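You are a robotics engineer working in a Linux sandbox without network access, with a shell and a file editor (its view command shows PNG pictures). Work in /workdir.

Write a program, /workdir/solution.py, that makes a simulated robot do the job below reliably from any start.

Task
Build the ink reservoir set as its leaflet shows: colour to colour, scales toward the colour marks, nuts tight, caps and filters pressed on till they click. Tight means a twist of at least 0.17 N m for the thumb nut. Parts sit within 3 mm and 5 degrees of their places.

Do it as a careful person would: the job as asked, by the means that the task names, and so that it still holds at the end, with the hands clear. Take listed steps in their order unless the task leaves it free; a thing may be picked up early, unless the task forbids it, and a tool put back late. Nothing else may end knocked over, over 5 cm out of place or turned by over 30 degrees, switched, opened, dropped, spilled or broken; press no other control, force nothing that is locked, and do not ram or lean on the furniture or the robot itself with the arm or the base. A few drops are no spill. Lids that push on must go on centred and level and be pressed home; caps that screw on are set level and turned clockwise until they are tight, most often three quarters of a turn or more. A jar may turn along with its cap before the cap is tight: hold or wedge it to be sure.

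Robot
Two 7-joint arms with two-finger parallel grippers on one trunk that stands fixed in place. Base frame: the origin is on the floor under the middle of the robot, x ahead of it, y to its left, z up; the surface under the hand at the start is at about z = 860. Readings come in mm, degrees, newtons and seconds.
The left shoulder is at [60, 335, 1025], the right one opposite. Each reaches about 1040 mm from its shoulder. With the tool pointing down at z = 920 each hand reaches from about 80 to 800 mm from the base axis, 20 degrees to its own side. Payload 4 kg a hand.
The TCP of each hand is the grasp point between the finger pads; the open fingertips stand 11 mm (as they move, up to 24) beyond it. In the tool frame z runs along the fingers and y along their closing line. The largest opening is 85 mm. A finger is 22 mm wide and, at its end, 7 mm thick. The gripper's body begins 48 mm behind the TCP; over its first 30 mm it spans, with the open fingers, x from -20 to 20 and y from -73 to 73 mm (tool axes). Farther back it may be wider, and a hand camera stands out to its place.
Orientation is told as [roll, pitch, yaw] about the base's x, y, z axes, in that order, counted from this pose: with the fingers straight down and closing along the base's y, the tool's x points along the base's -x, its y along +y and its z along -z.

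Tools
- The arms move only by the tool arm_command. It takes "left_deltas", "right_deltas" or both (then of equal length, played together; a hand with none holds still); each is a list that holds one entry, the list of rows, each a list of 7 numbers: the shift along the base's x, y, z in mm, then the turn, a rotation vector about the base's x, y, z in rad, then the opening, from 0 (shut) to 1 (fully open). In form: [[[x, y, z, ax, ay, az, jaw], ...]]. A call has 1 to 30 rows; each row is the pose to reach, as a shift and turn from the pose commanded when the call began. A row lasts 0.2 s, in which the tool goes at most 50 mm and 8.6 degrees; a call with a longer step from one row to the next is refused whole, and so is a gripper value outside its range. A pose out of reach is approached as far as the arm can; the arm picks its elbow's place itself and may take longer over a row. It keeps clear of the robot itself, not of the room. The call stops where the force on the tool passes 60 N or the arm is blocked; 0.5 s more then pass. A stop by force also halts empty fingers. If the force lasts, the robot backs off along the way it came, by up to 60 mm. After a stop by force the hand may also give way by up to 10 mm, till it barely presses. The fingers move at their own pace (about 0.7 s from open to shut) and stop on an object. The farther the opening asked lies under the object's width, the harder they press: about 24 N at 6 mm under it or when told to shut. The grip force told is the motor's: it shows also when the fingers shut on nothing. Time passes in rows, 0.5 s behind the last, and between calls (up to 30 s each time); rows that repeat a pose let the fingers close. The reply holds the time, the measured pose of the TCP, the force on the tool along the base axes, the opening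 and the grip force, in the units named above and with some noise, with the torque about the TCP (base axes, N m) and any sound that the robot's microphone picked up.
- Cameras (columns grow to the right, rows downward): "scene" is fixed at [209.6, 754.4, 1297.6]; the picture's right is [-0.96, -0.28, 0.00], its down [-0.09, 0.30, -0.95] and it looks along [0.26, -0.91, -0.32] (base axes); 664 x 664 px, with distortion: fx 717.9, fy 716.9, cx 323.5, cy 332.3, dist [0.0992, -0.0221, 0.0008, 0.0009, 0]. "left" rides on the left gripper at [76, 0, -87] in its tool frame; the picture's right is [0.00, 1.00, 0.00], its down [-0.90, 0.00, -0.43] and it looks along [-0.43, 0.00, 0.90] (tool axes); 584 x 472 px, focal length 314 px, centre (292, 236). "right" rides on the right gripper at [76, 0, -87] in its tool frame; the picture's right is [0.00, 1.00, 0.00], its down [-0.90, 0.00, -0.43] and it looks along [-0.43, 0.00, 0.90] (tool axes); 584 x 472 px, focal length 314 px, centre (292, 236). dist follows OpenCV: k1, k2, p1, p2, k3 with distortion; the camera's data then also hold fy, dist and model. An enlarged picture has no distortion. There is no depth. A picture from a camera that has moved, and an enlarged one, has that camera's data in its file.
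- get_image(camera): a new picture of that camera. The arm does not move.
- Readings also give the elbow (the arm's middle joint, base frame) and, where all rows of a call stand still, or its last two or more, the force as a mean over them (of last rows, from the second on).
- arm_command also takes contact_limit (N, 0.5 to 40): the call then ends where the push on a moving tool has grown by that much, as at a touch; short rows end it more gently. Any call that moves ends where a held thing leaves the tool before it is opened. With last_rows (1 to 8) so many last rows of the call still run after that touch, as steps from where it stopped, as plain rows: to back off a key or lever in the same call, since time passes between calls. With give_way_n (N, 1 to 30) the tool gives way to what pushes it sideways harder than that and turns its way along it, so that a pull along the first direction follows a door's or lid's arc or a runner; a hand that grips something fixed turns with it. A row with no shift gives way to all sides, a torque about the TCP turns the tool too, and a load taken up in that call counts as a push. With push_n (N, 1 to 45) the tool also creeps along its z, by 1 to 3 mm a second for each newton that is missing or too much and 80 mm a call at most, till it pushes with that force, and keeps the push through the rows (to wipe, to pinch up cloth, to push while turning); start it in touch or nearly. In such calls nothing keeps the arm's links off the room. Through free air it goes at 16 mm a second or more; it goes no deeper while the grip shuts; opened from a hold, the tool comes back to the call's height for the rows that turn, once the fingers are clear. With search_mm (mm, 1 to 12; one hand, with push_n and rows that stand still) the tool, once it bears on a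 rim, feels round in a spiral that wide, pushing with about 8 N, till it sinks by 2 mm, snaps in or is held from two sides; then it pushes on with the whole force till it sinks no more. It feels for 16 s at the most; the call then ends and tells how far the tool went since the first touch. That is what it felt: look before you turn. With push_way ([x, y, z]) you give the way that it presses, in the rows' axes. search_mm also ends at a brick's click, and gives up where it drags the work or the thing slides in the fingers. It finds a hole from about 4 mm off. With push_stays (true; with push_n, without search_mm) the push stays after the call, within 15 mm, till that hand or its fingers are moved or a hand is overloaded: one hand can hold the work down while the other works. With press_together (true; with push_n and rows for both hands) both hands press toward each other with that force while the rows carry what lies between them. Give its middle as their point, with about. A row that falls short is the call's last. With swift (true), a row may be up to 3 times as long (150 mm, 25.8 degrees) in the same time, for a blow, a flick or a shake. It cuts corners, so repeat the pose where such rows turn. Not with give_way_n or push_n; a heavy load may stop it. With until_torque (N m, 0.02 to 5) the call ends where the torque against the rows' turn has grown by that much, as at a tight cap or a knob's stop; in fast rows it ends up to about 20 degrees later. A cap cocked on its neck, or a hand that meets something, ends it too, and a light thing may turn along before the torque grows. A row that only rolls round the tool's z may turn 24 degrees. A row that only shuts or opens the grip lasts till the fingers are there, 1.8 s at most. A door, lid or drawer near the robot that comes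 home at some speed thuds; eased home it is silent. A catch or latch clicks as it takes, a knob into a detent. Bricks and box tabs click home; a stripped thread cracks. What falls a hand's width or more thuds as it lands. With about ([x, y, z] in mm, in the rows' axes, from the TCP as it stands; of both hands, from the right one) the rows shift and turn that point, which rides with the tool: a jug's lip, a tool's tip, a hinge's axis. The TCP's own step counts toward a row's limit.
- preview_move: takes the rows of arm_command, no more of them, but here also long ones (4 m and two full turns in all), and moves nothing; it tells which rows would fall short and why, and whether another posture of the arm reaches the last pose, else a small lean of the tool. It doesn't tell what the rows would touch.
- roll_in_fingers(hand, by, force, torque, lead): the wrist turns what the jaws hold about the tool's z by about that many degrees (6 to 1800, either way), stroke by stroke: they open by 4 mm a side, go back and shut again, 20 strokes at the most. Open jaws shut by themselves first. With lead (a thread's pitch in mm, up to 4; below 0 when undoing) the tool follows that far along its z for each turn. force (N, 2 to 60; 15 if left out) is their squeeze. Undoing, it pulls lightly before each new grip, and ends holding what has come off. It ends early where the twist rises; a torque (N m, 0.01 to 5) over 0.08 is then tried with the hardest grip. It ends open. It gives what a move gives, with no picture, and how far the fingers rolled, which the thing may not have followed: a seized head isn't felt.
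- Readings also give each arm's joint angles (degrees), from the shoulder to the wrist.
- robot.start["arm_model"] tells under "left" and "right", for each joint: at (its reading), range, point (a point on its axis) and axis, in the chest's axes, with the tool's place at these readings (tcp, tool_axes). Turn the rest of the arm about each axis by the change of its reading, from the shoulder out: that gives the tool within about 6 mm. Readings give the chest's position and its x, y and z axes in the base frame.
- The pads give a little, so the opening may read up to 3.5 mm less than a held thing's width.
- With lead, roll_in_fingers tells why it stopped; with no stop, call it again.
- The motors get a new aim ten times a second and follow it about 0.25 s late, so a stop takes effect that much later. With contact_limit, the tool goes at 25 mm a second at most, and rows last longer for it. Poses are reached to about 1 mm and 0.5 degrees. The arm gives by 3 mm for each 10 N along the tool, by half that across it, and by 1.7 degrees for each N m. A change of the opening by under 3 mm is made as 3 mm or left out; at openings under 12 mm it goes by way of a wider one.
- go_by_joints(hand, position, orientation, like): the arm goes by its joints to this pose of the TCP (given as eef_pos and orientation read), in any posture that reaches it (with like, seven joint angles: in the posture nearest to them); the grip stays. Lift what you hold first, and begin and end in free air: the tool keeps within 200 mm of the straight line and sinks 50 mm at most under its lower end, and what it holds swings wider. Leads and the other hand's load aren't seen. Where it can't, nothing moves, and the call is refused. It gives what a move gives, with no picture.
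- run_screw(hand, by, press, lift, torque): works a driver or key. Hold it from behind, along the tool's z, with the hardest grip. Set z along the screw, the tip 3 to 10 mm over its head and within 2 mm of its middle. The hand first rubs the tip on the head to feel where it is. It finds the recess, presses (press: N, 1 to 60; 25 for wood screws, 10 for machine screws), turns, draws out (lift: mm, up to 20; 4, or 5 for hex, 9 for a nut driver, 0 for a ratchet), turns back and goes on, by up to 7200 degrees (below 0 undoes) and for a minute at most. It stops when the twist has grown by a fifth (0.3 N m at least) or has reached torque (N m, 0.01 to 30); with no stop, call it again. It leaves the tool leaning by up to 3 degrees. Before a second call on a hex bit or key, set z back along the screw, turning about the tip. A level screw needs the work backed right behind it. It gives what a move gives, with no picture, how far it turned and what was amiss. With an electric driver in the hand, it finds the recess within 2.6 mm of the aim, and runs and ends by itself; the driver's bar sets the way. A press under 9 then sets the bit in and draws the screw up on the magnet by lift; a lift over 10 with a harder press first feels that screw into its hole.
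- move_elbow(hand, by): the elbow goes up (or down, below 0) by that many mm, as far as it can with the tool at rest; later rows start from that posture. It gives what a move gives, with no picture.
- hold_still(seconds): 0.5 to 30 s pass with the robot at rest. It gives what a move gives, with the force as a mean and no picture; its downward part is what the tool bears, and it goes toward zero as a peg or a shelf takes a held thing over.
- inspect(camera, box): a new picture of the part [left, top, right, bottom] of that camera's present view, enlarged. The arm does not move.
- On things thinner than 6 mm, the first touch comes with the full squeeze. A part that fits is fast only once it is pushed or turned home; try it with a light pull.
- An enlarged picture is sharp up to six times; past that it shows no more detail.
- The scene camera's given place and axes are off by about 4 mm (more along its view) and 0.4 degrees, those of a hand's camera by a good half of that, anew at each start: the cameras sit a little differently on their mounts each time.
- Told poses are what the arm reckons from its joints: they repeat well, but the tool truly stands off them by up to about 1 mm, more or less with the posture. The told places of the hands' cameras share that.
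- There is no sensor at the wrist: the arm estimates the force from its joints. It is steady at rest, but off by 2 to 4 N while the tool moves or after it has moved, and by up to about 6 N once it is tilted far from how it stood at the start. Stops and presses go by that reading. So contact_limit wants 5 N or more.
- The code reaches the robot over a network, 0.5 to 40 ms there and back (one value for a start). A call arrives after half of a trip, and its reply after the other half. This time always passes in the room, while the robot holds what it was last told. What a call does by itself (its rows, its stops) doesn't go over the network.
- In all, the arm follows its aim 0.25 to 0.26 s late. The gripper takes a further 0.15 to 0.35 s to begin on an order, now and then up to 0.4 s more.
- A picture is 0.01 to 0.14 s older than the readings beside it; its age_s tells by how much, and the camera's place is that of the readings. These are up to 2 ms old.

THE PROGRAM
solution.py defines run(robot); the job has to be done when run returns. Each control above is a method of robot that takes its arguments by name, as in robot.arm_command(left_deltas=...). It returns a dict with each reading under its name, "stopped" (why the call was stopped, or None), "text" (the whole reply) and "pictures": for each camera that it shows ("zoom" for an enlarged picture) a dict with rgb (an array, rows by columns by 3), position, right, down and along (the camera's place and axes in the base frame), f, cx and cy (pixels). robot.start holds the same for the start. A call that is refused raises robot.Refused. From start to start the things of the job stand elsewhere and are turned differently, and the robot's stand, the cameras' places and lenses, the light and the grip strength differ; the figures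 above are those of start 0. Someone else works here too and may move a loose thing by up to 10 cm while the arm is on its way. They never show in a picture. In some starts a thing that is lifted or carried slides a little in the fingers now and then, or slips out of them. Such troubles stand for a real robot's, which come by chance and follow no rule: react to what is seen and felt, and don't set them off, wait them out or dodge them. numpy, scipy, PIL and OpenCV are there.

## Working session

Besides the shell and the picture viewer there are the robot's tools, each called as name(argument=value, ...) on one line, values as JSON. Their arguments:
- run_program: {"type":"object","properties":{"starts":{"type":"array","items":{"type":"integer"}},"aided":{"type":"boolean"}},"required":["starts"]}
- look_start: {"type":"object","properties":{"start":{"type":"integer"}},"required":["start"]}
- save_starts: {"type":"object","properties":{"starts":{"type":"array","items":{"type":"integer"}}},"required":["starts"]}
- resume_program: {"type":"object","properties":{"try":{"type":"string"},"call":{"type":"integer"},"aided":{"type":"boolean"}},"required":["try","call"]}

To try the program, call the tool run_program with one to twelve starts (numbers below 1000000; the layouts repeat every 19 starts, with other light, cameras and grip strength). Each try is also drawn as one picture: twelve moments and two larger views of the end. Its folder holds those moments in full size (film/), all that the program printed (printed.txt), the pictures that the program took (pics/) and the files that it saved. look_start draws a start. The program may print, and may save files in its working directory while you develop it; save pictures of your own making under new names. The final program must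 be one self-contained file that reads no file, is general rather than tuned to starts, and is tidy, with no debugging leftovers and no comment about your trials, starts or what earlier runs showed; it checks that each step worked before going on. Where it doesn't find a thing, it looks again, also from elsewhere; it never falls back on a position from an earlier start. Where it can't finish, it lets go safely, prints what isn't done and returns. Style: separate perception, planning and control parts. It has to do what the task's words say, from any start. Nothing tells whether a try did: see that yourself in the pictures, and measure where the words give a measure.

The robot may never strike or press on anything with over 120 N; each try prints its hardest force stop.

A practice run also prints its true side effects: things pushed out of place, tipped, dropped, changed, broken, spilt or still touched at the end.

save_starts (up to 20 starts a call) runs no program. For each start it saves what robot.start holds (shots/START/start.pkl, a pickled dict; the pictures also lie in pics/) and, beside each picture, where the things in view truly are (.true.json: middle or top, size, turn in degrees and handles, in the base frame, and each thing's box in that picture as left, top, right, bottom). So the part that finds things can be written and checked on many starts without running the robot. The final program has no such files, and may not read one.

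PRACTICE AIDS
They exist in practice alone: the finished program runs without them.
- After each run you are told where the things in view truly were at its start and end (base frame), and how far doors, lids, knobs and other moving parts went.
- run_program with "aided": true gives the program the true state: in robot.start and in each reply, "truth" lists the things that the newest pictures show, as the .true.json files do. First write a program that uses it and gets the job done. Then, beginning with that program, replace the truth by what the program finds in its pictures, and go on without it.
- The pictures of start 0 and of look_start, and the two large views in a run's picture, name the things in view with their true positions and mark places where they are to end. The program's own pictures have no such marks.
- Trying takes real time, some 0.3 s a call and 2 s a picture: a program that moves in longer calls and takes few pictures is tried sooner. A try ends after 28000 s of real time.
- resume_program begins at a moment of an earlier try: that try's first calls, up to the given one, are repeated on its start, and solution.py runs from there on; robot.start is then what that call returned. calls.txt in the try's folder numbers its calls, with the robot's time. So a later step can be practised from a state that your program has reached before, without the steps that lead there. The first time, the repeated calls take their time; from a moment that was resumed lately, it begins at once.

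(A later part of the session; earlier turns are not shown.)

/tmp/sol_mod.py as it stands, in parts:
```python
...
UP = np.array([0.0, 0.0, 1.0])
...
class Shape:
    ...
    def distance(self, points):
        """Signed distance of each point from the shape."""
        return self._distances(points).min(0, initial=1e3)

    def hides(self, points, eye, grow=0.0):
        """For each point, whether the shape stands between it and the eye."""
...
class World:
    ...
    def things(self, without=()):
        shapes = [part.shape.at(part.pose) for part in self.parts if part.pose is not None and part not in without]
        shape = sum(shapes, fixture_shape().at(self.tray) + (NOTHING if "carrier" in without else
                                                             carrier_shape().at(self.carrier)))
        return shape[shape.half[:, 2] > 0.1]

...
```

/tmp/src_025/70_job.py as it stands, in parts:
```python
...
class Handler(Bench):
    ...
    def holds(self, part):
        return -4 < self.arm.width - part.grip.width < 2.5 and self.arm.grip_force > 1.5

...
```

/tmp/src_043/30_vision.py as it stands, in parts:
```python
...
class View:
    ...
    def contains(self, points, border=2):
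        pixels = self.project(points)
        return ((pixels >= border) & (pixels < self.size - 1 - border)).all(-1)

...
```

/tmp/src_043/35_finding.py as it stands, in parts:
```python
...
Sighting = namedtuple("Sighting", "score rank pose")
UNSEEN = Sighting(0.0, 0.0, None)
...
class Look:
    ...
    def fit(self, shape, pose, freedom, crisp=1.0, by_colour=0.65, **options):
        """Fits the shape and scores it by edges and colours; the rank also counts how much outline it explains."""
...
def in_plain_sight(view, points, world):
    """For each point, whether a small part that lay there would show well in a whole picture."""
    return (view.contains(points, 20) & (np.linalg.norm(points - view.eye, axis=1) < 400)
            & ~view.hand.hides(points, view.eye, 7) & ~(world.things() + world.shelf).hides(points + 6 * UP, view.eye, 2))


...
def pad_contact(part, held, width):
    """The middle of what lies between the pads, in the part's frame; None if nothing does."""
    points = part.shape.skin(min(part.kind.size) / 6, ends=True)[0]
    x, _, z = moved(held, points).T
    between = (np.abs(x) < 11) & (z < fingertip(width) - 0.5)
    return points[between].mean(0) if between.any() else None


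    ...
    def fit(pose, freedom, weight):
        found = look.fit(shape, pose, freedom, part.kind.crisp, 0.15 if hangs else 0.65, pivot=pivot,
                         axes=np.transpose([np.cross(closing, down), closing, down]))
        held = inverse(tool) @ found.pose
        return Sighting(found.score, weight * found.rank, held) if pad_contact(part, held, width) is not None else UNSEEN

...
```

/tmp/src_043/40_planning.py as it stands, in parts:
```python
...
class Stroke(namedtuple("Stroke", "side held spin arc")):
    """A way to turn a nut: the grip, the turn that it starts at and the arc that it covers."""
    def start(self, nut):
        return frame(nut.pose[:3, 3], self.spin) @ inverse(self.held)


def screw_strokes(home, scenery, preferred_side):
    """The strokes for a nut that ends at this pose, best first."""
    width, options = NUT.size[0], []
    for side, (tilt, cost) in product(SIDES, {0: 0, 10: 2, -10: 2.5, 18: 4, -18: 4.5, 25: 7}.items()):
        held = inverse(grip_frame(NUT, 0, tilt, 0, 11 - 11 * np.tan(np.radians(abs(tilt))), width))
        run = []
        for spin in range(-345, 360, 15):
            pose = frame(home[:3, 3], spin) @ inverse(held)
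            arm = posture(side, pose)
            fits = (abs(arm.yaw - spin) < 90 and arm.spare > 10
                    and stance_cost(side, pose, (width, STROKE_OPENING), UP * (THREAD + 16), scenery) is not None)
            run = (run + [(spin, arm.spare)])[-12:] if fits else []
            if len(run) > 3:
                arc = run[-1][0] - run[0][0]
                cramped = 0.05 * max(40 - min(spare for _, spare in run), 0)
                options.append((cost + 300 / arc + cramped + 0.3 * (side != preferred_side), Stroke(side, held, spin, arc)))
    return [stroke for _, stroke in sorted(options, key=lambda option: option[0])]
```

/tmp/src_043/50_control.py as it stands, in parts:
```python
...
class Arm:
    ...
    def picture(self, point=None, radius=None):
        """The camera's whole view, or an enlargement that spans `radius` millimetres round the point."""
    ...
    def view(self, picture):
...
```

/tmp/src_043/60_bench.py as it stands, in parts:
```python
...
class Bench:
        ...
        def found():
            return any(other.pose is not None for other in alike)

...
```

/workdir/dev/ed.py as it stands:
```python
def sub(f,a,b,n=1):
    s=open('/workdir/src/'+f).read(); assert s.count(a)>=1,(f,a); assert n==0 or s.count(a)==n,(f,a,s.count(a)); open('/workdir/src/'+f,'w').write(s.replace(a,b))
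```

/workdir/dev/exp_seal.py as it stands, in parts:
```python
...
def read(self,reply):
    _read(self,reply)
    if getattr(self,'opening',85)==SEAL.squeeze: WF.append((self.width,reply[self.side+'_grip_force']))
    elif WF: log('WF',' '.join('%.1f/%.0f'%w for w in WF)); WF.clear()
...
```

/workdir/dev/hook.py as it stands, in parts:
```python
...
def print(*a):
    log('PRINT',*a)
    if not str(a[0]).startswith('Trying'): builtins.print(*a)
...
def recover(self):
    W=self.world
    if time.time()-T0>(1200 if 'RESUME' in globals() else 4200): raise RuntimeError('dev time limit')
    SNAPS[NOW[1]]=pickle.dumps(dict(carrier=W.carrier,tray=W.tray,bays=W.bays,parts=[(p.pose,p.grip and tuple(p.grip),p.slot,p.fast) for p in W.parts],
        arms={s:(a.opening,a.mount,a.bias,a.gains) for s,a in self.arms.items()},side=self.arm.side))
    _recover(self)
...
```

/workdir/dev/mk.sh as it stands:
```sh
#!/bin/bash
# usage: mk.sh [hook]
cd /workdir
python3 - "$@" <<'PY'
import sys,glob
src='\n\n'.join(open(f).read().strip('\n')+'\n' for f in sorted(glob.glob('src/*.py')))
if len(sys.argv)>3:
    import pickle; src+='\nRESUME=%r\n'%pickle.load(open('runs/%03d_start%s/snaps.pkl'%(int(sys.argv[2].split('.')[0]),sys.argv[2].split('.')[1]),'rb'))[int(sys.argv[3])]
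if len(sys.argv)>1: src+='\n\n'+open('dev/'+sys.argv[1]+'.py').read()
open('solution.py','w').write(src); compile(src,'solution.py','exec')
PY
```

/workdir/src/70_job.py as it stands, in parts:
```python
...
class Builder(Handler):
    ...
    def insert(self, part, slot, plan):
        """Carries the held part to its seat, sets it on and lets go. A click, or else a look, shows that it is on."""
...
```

```bash
cd /workdir; sed -n 1,289p src/35_finding.py; sed -n 308,351p src/35_finding.py; sed -n 383,395p src/35_finding.py
```

```text
# ======================================================================================
# Perception: finding the carrier and the parts
# ======================================================================================

SURE, LIKELY = 0.55, 0.36
PAINT_GROUPS = (("orange",), ("yellow", "brass"), ("blue",), ("pink",), ("white",), ("black",))


def paint_maps(image):
    """For each paint, how well each pixel's colour suits it (0 to 1)."""
    hue, saturation, value = cv2.split(cv2.cvtColor(image / 255, cv2.COLOR_RGB2HSV))
    usual = np.median(value[::4, ::4])

    def tinted(centre, width, least):
        return (ramp(np.abs(wrapped(hue - centre)), width + 8, width) * ramp(saturation, least - 0.16, least)
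                * ramp(value, 0.06, 0.14))

    grey = ramp(saturation, 0.26, 0.14)
    white = grey * ramp(value / min(usual, 0.7), 0.8, 1.1)
    return {"orange": tinted(12, 9, 0.54), "pink": tinted(335, 15, 0.36), "blue": tinted(205, 16, 0.36),
            "yellow": tinted(53, 11, 0.52), "brass": np.maximum(tinted(42, 8, 0.6), 0.44 * ramp(value, 0.9, 0.98)),
            "black": np.maximum(grey * ramp(value, 0.65, 0.45), ramp(value, 0.22, 0.12)),
            "white": white, "pale": 0.45 * white + 0.55 * ramp(saturation, 0.34, 0.2)}


Sighting = namedtuple("Sighting", "score rank pose")
UNSEEN = Sighting(0.0, 0.0, None)


def best_of(*sightings):
    return max(sightings, key=lambda sighting: sighting.rank, default=UNSEEN)


class Look:
    """A view with a coarse copy of it, over which a shape's outline and paints can be slid."""

    DIRECTIONS = 8

    def __init__(self, view, point, grain):
        self.view, self.coarse, self.grain = view, view.reduced(point, grain), grain
        image = self.coarse.image
        light = 4 * image.mean(-1, keepdims=True) + 160
        dx, dy = cv2.Sobel(image, -1, 1, 0) / light, cv2.Sobel(image, -1, 0, 1) / light
        angles = np.arange(self.DIRECTIONS) * np.pi / self.DIRECTIONS
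        slopes = np.array([np.linalg.norm(dx * np.cos(a) + dy * np.sin(a), axis=-1) for a in angles])
        slopes = np.maximum(slopes - 0.7 * np.roll(slopes, self.DIRECTIONS // 2, 0), 0)
        self.paints = paint_maps(image)
        self.layers = np.array([*(slopes ** 2 / (slopes ** 2 + 0.12 ** 2)), *self.paints.values()], np.float32)
        self.padded = {}

    @cached_property
    def covered(self):
        return self.coarse.silhouette(self.coarse.hand + self.coarse.others, 1.5)

    @cached_property
    def known_edges(self):
        return match_edges(self.view, self.view.others, 0.7, 1.0)

    def _slide(self, layers, pixels, span):
        if span not in self.padded:
            padded = np.pad(self.layers, ((0, 0), (span, span), (span, span)))
            self.padded[span] = sliding_window_view(padded, (2 * span + 1,) * 2, (1, 2))
        columns, rows = np.round(pixels).astype(int).T
        return self.padded[span][layers, rows, columns].mean(0)

    def agreement(self, shape, span=0):
        """How well the picture's colours suit the shape's paints, for each shift; None if it is hidden."""
        view = self.coarse
        points, normals, paints = shape.skin(max(shape.half.max() / 9, 2.0))
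        facing = (normals * unit(view.eye - points)).sum(1) > 0.25
        points, paints = (points + 0.03 * normals)[facing], paints[facing]
        seen = ~shape.hides(points, view.eye) & view.shows(points)
        total, weight = 0.0, 0.0
        for index, paint in enumerate(self.paints):
            chosen = seen & (paints == paint)
            if chosen.any():
                share = np.sqrt(chosen.sum())
                total += share * self._slide(self.DIRECTIONS + index, view.project(points[chosen]), span)
                weight += share
        return total / weight if seen.sum() > 0.15 * len(seen) and weight else None

    def scan(self, shape, pose, reach):
        """The best score within `reach` millimetres of the pose, and the pose moved there."""
        view, placed = self.coarse, shape.at(pose)
        anchor = placed.poses[0, :3, 3]
        span = int(reach / self.grain)
        points, pixels, normals = view.outline(placed, max(shape.half.max() / 14, 1.5))
        paint = self.agreement(placed, span)
        if len(points) < 15 or paint is None:
            return UNSEEN._replace(pose=pose)
        directions = np.round(np.arctan2(normals[:, 1], normals[:, 0]) / np.pi * self.DIRECTIONS).astype(int)
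        scores = self._slide(directions % self.DIRECTIONS, pixels, span) * (0.3 + 0.7 * paint)
        row, column = np.unravel_index(np.argmax(scores), scores.shape)
        found = view.on_level(view.project(anchor) + [column - span, row - span], anchor[2])
        return Sighting(scores[row, column], scores[row, column], shifted(pose, found - anchor))

    def overflow(self, shape):
        """How much of the shape's main paint shows just outside it, where nothing known could account for it."""
        view = self.coarse
        ring = view.silhouette(shape, 4.5) & ~view.silhouette(shape, 1.8)
        inside, paint = view.silhouette(shape) & ~self.covered, self.paints[shape.paints[0]]
        if shape.paints[0] == "black" and inside.any():
            light = view.image.max(-1) + 8
            paint = paint * ramp(light / np.percentile(light[inside], 30), 1.7, 1.3)
        return paint[ring & ~self.covered].sum() / max(ring.sum(), 1)

    def shows_through(self, shape):
        """How well the edges of known things show where the shape would hide them."""
        edges = self.known_edges
        hidden = shape.hides(edges.points, self.view.eye, -1.5)
        return (edges.weights * np.exp(-(edges.misses / 0.6) ** 2))[hidden].sum() / max(hidden.sum(), 25)

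    def fit(self, shape, pose, freedom, crisp=1.0, by_colour=0.65, **options):
        """Fits the shape and scores it by edges and colours; the rank also counts how much outline it explains."""
        fit = fit_shape([self.view], shape, pose, freedom, **options)
        placed, count = shape.at(fit.pose), len(fit.matches[0].points)
        paint = self.agreement(placed)
        if paint is None or count < 25:
            return UNSEEN._replace(pose=pose)
        in_sight = count / len(shape.at(fit.pose).outline(self.view.eye, edge_spacing(shape))[0])
        shadows = {"black": 0.25, "pale": 1.0}.get(shape.paints[0], 0.0)
        score = (fit.support / crisp * (1 - by_colour * max(1 - paint.item() / 0.8, 0))
                 * ramp(in_sight, 0.05, 0.35) * ramp(self.overflow(placed) - shadows, 0.5, 0))
        return Sighting(score, score * count ** 0.4, fit.pose)


def blob_peaks(mask, least):
    """The middles of the mask's blobs with their inner radii (pixels), largest first."""
    mask = binary_fill_holes(cv2.morphologyEx(mask.astype(np.uint8), cv2.MORPH_CLOSE, np.ones((3, 3), np.uint8)))
    depth = cv2.distanceTransform(mask.astype(np.uint8), cv2.DIST_L2, 5)
    while True:
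        _, radius, _, pixel = cv2.minMaxLoc(depth)
        if radius < least:
            return
        yield np.array(pixel, float), radius
        cv2.circle(depth, pixel, int(1.5 * radius + 9), 0, -1)


def find_carrier(view):
    """The carrier's pose in a picture of the bench, as a sighting."""
    floor = TABLE_HEIGHT - TABLE_TOP
    look = Look(view, view.on_level(view.centre, floor), 1.3)
    dark = (look.paints["black"] > 0.4) & ~look.coarse.silhouette(view.hand, 3)
    seeds = [look.coarse.on_level(pixel, floor) for pixel, _ in blob_peaks(dark, 9)]
    seeds = [seed for seed in seeds if 350 < seed[0] < 800 and abs(seed[1]) < 350][:10]
    shape, best = carrier_shape(), UNSEEN
    scans = [look.scan(shape, frame(seed, yaw), 70) for seed in seeds for yaw in (0, -5, 5, -10, 10)]
    for rough in sorted(scans, key=lambda scan: -scan.rank)[:3]:
        closer = best_of(*(look.scan(shape, rough.pose @ frame((0, y, 0), yaw), 12)
                           for y in (0, -50, 50) for yaw in (0, -2, 2)))
        best = best_of(best, look.fit(shape, closer.pose, (3, 3, 3, 0, 0, 2), reaches=(3, 2, 2, 1.5)))
    return best


def refit_carrier(view, pose):
    """The carrier's fit in a view whose camera may be a few millimetres off."""
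    look = Look(view, pose[:3, 3], 0.7)
    rough = best_of(*(look.scan(carrier_shape(), shifted(pose, UP * z), 9) for z in (0, -4, 4)))
    return fit_shape([view], carrier_shape(), rough.pose, (3, 3, 3, 0.4, 0.4, 1))


def grey_gains(fits):
    """The colour gains that make the carrier's plastic grey."""
    points, normals, paints = carrier_shape().skin(6)
    points = points[(normals[:, 2] > 0.9) & (paints == "black")]
    colours = []
    for fit in fits:
        view, placed = fit.matches[0].view, moved(fit.pose, points)
        colours.append(view.sample(view.project(placed[view.shows(placed, carrier_shape().at(fit.pose))])))
    colours = np.concatenate(colours)
    tint = np.median(colours / colours.mean(1, keepdims=True), 0)
    return (tint[1] / tint).astype(np.float32)


def read_marks(view, carrier):
    """How well each bay's colour mark suits each ink."""
    paints, votes = paint_maps(view.image), np.zeros((len(BAYS), len(INKS)))
    for bay, y in enumerate(BAYS):
        points = moved(carrier, [(-31.6, y + run, z) for run in (-13, -11, -9, 9, 11, 13) for z in (6, 8, 10)])
        points = points[view.shows(points, carrier_shape().at(carrier))]
        if len(points) and -unit(view.eye - points[0]) @ carrier[:3, 0] > 0.25:
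            columns, rows = np.round(view.project(points)).astype(int).T
            votes[bay] = [paints[ink][rows, columns].sum() / 18 for ink in INKS]
    return votes


def look_at(view, part, point, world):
    """A look for this part about the point, among the known things that may hide it."""
    others = world.things(without=[part]) + world.shelf
    others = others.near([point, (point + view.eye) / 2], 110 + max(part.kind.size) / 2)
    return Look(view.among(others), point, 0.6 if part.kind.round else 1.2)


def resting_turns(kind, usual):
    """The usual ways a part lies, or the other ones."""
    if kind is BAR:
        return [frame(yaw=yaw) for yaw in (range(-8, 12, 4) if usual else range(-88, 92, 4))]
    if not kind.round:
        falls = [frame()] if usual else [frame(pitch=90) @ frame(yaw=spin) for spin in (0, 90, 180, 270)]
        return [frame(yaw=yaw) @ fall for yaw in range(0, 360, 12) for fall in falls]
    if usual:
        return [frame()] if kind.reversible else [frame(), frame(pitch=180)]
    return ([frame(yaw=yaw, pitch=20) for yaw in range(0, 360, 60)]
            + [frame(yaw=yaw, pitch=76 if kind is FILTER else 90) for yaw in range(0, 360, 20)])


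def laid(part, turn, view, pixel, level):
    """The part turned so, resting on this level, with its middle showing at the pixel."""
    middle = moved(turn, UP * part.kind.size[2] / 2)
    foot = np.concatenate(part.shape.at(turn).corners())[:, 2].min()
    return shifted(turn, view.on_level(pixel, level + middle[2] - foot) - middle)


def lies_square(part, pose):
    """Whether the part lies on one of its flat faces."""
    return np.abs(pose[2, 2 if part.kind.round else slice(3)]).max() > 0.9998


def refine(looks, part, pose, square, world):
    """Fits the part to all the looks at once; the first one has the last word on its place.

    On the set, a reservoir's own edges can pass for a cap of its colour, so such a sighting is doubted.
    """
    spin = 6 * (not part.kind.round or not lies_square(part, pose))
    freedom = (3, 3, 0, 0, 0, spin) if square else (3, 3, 2.5, 8, 8 * (part.kind is not BAR), spin)
    axes = pose[:3, :3] if part.kind is BAR and not square else None
    pose = fit_shape([look.view for look in looks], part.shape, pose, freedom, axes).pose
    each = [look.fit(part.shape, pose, (1, 1, 0, 0, 0, 0), part.kind.crisp, reaches=(1.2, 0.7, 0.5)) for look in looks]
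    spread = max(np.linalg.norm(seen.pose[:3, 3] - each[0].pose[:3, 3]) for seen in each)
    score, rank = np.mean([seen[:2] for seen in each], 0) * np.exp(-(spread / 3.5) ** 2)
    if world.has_twin(part, pose):
        return UNSEEN._replace(pose=pose)
    if part.kind is CAP and world.lies_on_set(pose[:3, 3]):
        score, rank = np.array([score, rank]) * ramp(looks[0].shows_through(part.shape.at(pose)), 0.6, 0.2)
    if not world.bears(part, pose):
        score, rank = 0.85 * score, 0.8 * rank
    return Sighting(score, rank * (1 if square else 0.9), each[0].pose)


def locate(looks, part, pixel, reach, world, usual):
    """The best sighting of the part about this pixel of the first look."""
    look, turns, scans = looks[0], resting_turns(part.kind, usual), []
    for level in world.levels():
        half = part.kind.size[2] / 2
        foot = look.view.on_level(pixel, level + half) - UP * half
        if level < world.carrier[2, 3] - 1 or part.kind is BAR or world.has_surface(foot, without=[part]):
            scans += [look.scan(part.shape, laid(part, turn, look.view, pixel, level), reach) for turn in turns]
    scans = sorted((scan for scan in scans if scan.score > 0.1), key=lambda scan: -scan.rank)[:12]
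    flat = [lies_square(part, scan.pose) and world.bears(part, scan.pose) for scan in scans]
    chosen = [(scan, True) for scan, square in zip(scans, flat) if square][:3]
    chosen += [(scan, False) for scan, square in zip(scans, flat) if not square][:2 if usual else 4]
    return best_of(*(refine(looks, part, scan.pose, square, world) for scan, square in chosen))


def hollow_on_top(looks, pose):
    """Whether the looks show a cap's hollow at the end where this pose has its top."""
    votes = 0.0
    for look, (z, outward) in product(looks, ((0, -1), (CAP.size[2], 1))):
        view = look.view
        rings = [moved(pose, _circle(32, 0) * radius + UP * z) for radius in (7.3, 9.2)]
        seen = view.shows(rings[0]) & view.shows(rings[1])
        if seen.mean() > 0.5 and outward * unit(view.eye - rings[0][0]) @ pose[:3, 2] > 0.4:
            inner, rim = (view.sample(view.project(ring[seen])).sum(-1) + 15 for ring in rings)
            votes += outward * np.clip(np.percentile(np.log(rim / inner), 75) - 0.4, -0.3, 0.3)
    return votes > 0


def settled(looks, part, sighting, world):
    """The sighting, or a leaning one if that suits the looks clearly better, with the part's top at the right end."""
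    if sighting.score > 0.2 and lies_square(part, sighting.pose):
        leaning = refine(looks, part, sighting.pose, False, world)
        if angle_between(leaning.pose[:3, 2], sighting.pose[:3, 2]) > (10 if part.kind.round else 3):
            sighting = best_of(sighting, leaning)
    if sighting.score and (hollow_on_top(looks, sighting.pose) if part.kind is CAP else
                           part.kind.reversible and lean(sighting.pose) > 90):
        return sighting._replace(pose=sighting.pose @ frame(UP * part.kind.size[2], pitch=180))
    return sighting


def track(looks, part, world):
    """The part's sighting at or near the place where it is thought to be."""
    rough = looks[0].scan(part.shape, part.pose, 4)
    best = refine(looks, part, rough.pose, lies_square(part, part.pose), world)
    for usual, enough in ((True, 0.8), (False, 0.7 if part.kind.round else SURE)):
        if best.score < enough:
            best = best_of(best, locate(looks, part, looks[0].view.project(part.middle), 12, world, usual))
    return settled(looks, part, best, world)


def looks_absent(look, part, world):
    """Whether the part's colours are not where it should show in a whole picture."""
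    if not look.view.contains(part.middle, 25) or not is_exposed(look.view, part, world):
        return False
    look.coarse = look.coarse.among(world.things(without=[part]))
    paint = look.agreement(part.shape.at(part.pose), 2)
    return paint is not None and paint.max() < 0.25


def over_first_hit(view, pixel, solids, floor):
    """The point on this pixel's ray that lies a little higher than where it first meets the solids."""
    ray = np.array([view.on_level(pixel, floor + z) for z in np.arange(104, TABLE_TOP - 4, -2)])
    inside = np.flatnonzero(solids.distance(ray) < 0)
    return ray[max(inside.min(initial=len(ray) - 1) - 4, 0)]


def unexplained(look, world, paints, large, margin):
    """Points over blobs of these paints, on the tray or within `margin` of it, that no known thing accounts for."""
    view, floor, known, solids = look.coarse, world.carrier[2, 3], world.things(), world.solids()
    colourless = paints[0] in ("black", "white")
    if not colourless:
        known = known[np.isin(known.paints, paints)] + marks_shape().at(world.carrier)
    fingers = view.silhouette(view.hand, 2)
    mask = (np.max([look.paints[paint] for paint in paints], 0) > 0.45) & ~(view.silhouette(known, 1.5) | fingers)
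    room = cv2.distanceTransform(np.pad(~fingers, 1).astype(np.uint8), cv2.DIST_L2, 5)
    least, most = (11, 60) if large else (4.5, 15) if colourless else (1.6, 20)
    for pixel, radius in blob_peaks(mask, 1.9):
        point = view.on_level(pixel, floor + 35) if large else over_first_hit(view, pixel, solids, floor)
        x, y, _ = moved(inverse(world.tray), point)
        if (TRAY_X[0] - 2 * margin - 10 < x < TRAY_X[1] + min(margin + 20, 140) and abs(y) < TRAY_Y[1] + margin
                and not world.shelf.hides(point[None], view.eye)[0]
                and least < radius / view.scale(point) < most and np.linalg.norm(point - view.eye) < 430
                and room[int(pixel[1]), int(pixel[0])] > (38 if large else 12) * view.scale(point)):
            yield point


def pad_contact(part, held, width):
    """The middle of what lies between the pads, in the part's frame; None if nothing does."""
    points = part.shape.skin(min(part.kind.size) / 6, ends=True)[0]
    x, _, z = moved(held, points).T
    between = (np.abs(x) < 11) & (z < fingertip(width) - 0.5)
    return points[between].mean(0) if between.any() else None


    shifts = (0, 0.4, 2) if lifted else (2, 0.6, 0)
    slight, loose = (0.3, 0 if part.kind.round else 3, 0), (8 if part.kind is SEAL else 0.3, 8, 0)
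    best = fit(start, (*shifts, *slight), 1)
    if best.score < 0.75:
        best = best_of(best, fit(start, (*shifts, *loose), 0.85),
                       *search(lifted, (0, -4, 4) if hangs else (0,), slight, 0.95))
    if best.score < (0.42 if hangs else 0.55):
        pitches = (0, -10, 10, -20, 20, -32, 32, -45, 45)
        best = best_of(best, *search(True, pitches, loose, 0.8), *search(False, pitches, loose, 0.8))
    return best
```

```bash
cd /workdir; sed -i 's/else 4200/else 7000/' dev/hook.py; dev/mk.sh; cat > dev/unused.py <<'E'
import ast,re,collections
src=open('/workdir/solution.py').read(); t=ast.parse(src)
used=collections.Counter()
for n in ast.walk(t):
    if isinstance(n,ast.Name) and isinstance(n.ctx,ast.Load): used[n.id]+=1
    if isinstance(n,ast.Attribute) and isinstance(n.ctx,ast.Load): used[n.attr]+=1
defs=set()
for n in ast.walk(t):
    if isinstance(n,(ast.FunctionDef,ast.ClassDef)): defs.add(n.name)
    if isinstance(n,ast.Name) and isinstance(n.ctx,ast.Store): defs.add(n.id)
    if isinstance(n,ast.Attribute) and isinstance(n.ctx,ast.Store): defs.add(n.attr)
    if isinstance(n,ast.alias): defs.add(n.asname or n.name)
print('unused:',[d for d in defs if not used[d] and not d.startswith('_')])
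for f in ast.walk(t):
    if isinstance(f,ast.FunctionDef):
        loads={n.id for n in ast.walk(f) if isinstance(n,ast.Name) and isinstance(n.ctx,ast.Load)}
        st={n.id for n in ast.walk(f) if isinstance(n,ast.Name) and isinstance(n.ctx,ast.Store)}|{a.arg for a in f.args.args}
        u=st-loads-{'_','self'}
        if u: print(f.name,u)
import builtins
alld=defs|{a.arg for f in ast.walk(t) if isinstance(f,(ast.FunctionDef,ast.Lambda)) for a in f.args.args+([f.args.vararg] if f.args.vararg else [])+([f.args.kwarg] if f.args.kwarg else [])}|{h.name for h in ast.walk(t) if isinstance(h,ast.ExceptHandler)}
print('undefined:',{n.id for n in ast.walk(t) if isinstance(n,ast.Name) and n.id not in alld and not hasattr(builtins,n.id)})
print('long:',[(i+1,len(l)) for i,l in enumerate(src.splitlines()) if len(l)>120])
E
python3 dev/unused.py; cp -r src /tmp/src_044; dev/mk.sh hook
```

```text
unused: []
calibrate_mount {'targets'}
misses {'targets'}
undefined: set()
long: [(1013, 122), (1078, 121), (1177, 121), (1547, 124), (1689, 121), (1726, 121), (1905, 124), (2222, 123)]
```

```bash
cd /workdir; dev/mk.sh; awk 'length>120 {print FILENAME":"FNR": "$0}' src/*.py; grep -n "targets, normals, weights, _" src/*.py
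```

```text
src/35_finding.py:305:             & ~view.hand.hides(points, view.eye, 7) & ~(world.things() + world.shelf).hides(points + 6 * UP, view.eye, 2))
src/35_finding.py:370:         return Sighting(found.score, weight * found.rank, held) if pad_contact(part, held, width) is not None else UNSEEN
src/40_planning.py:75:     """Finds ways for one hand, with what it holds, from a start. Both ends are left and reached along straight exits."""
src/40_planning.py:445:                 options.append((cost + 300 / arc + cramped + 0.3 * (side != preferred_side), Stroke(side, held, spin, arc)))
src/50_control.py:139:         """Turns about the vertical through `centre` (clockwise below 0); returns the angle left if `torque` stops it."""
src/50_control.py:176:         camera[:3, :3] = Rotation.from_matrix(np.transpose([picture[k] for k in ("right", "down", "along")])).as_matrix()
src/60_bench.py:174:                 if all(np.linalg.norm(point - other) > 20 for other in tried) and world.things().distance(point[None]) > -1:
src/70_job.py:220:         """Moves a later part that lies on the set, or that the reservoirs would wall in; returns whether there was one."""
src/30_vision.py:154:            for view, points, targets, normals, weights, _ in fit.matches:
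```

```bash
cd /workdir; python3 - <<'E'
import sys; sys.path.insert(0,'dev')
from ed import sub
sub('35_finding.py','''    return (view.contains(points, 20) & (np.linalg.norm(points - view.eye, axis=1) < 400)
            & ~view.hand.hides(points, view.eye, 7) & ~(world.things() + world.shelf).hides(points + 6 * UP, view.eye, 2))
''','''    hidden = view.hand.hides(points, view.eye, 7) | (world.things() + world.shelf).hides(points + 6 * UP, view.eye, 2)
    return view.contains(points, 20) & (np.linalg.norm(points - view.eye, axis=1) < 400) & ~hidden
''')
sub('35_finding.py','''        return Sighting(found.score, weight * found.rank, held) if pad_contact(part, held, width) is not None else UNSEEN
''','''        return UNSEEN if pad_contact(part, held, width) is None else Sighting(found.score, weight * found.rank, held)
''')
sub('40_planning.py','''"""Finds ways for one hand, with what it holds, from a start. Both ends are left and reached along straight exits."""''','''"""Finds ways from a start for one hand and what it holds. Both ends are left or reached along straight exits."""''')
sub('40_planning.py','''                cramped = 0.05 * max(40 - min(spare for _, spare in run), 0)
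                options.append((cost + 300 / arc + cramped + 0.3 * (side != preferred_side), Stroke(side, held, spin, arc)))
''','''                extra = 0.05 * max(40 - min(spare for _, spare in run), 0) + 0.3 * (side != preferred_side)
                options.append((cost + 300 / arc + extra, Stroke(side, held, spin, arc)))
''')
sub('50_control.py','''"""Turns about the vertical through `centre` (clockwise below 0); returns the angle left if `torque` stops it."""''','''"""Turns about the upright through `centre`, clockwise below 0; returns the angle left if `torque` stops it."""''')
sub('50_control.py','''        camera[:3, :3] = Rotation.from_matrix(np.transpose([picture[k] for k in ("right", "down", "along")])).as_matrix()
''','''        axes = np.transpose([picture[axis] for axis in ("right", "down", "along")])
        camera[:3, :3] = Rotation.from_matrix(axes).as_matrix()
''')
sub('60_bench.py','''                if all(np.linalg.norm(point - other) > 20 for other in tried) and world.things().distance(point[None]) > -1:
''','''                untried = all(np.linalg.norm(point - other) > 20 for other in tried)
                if untried and world.things().distance(point[None]) > -1:
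''')
sub('70_job.py','''"""Moves a later part that lies on the set, or that the reservoirs would wall in; returns whether there was one."""''','''"""Moves a later part that lies on the set or that the reservoirs would wall in; tells if there was one."""''')
sub('30_vision.py','''for view, points, targets, normals, weights, _ in fit.matches:''','''for view, points, _, normals, weights, _ in fit.matches:''')
E
dev/mk.sh; python3 dev/unused.py; rm -rf /tmp/src_044; cp -r src /tmp/src_044; dev/mk.sh hook
```

```text
unused: []
undefined: set()
long: []
```

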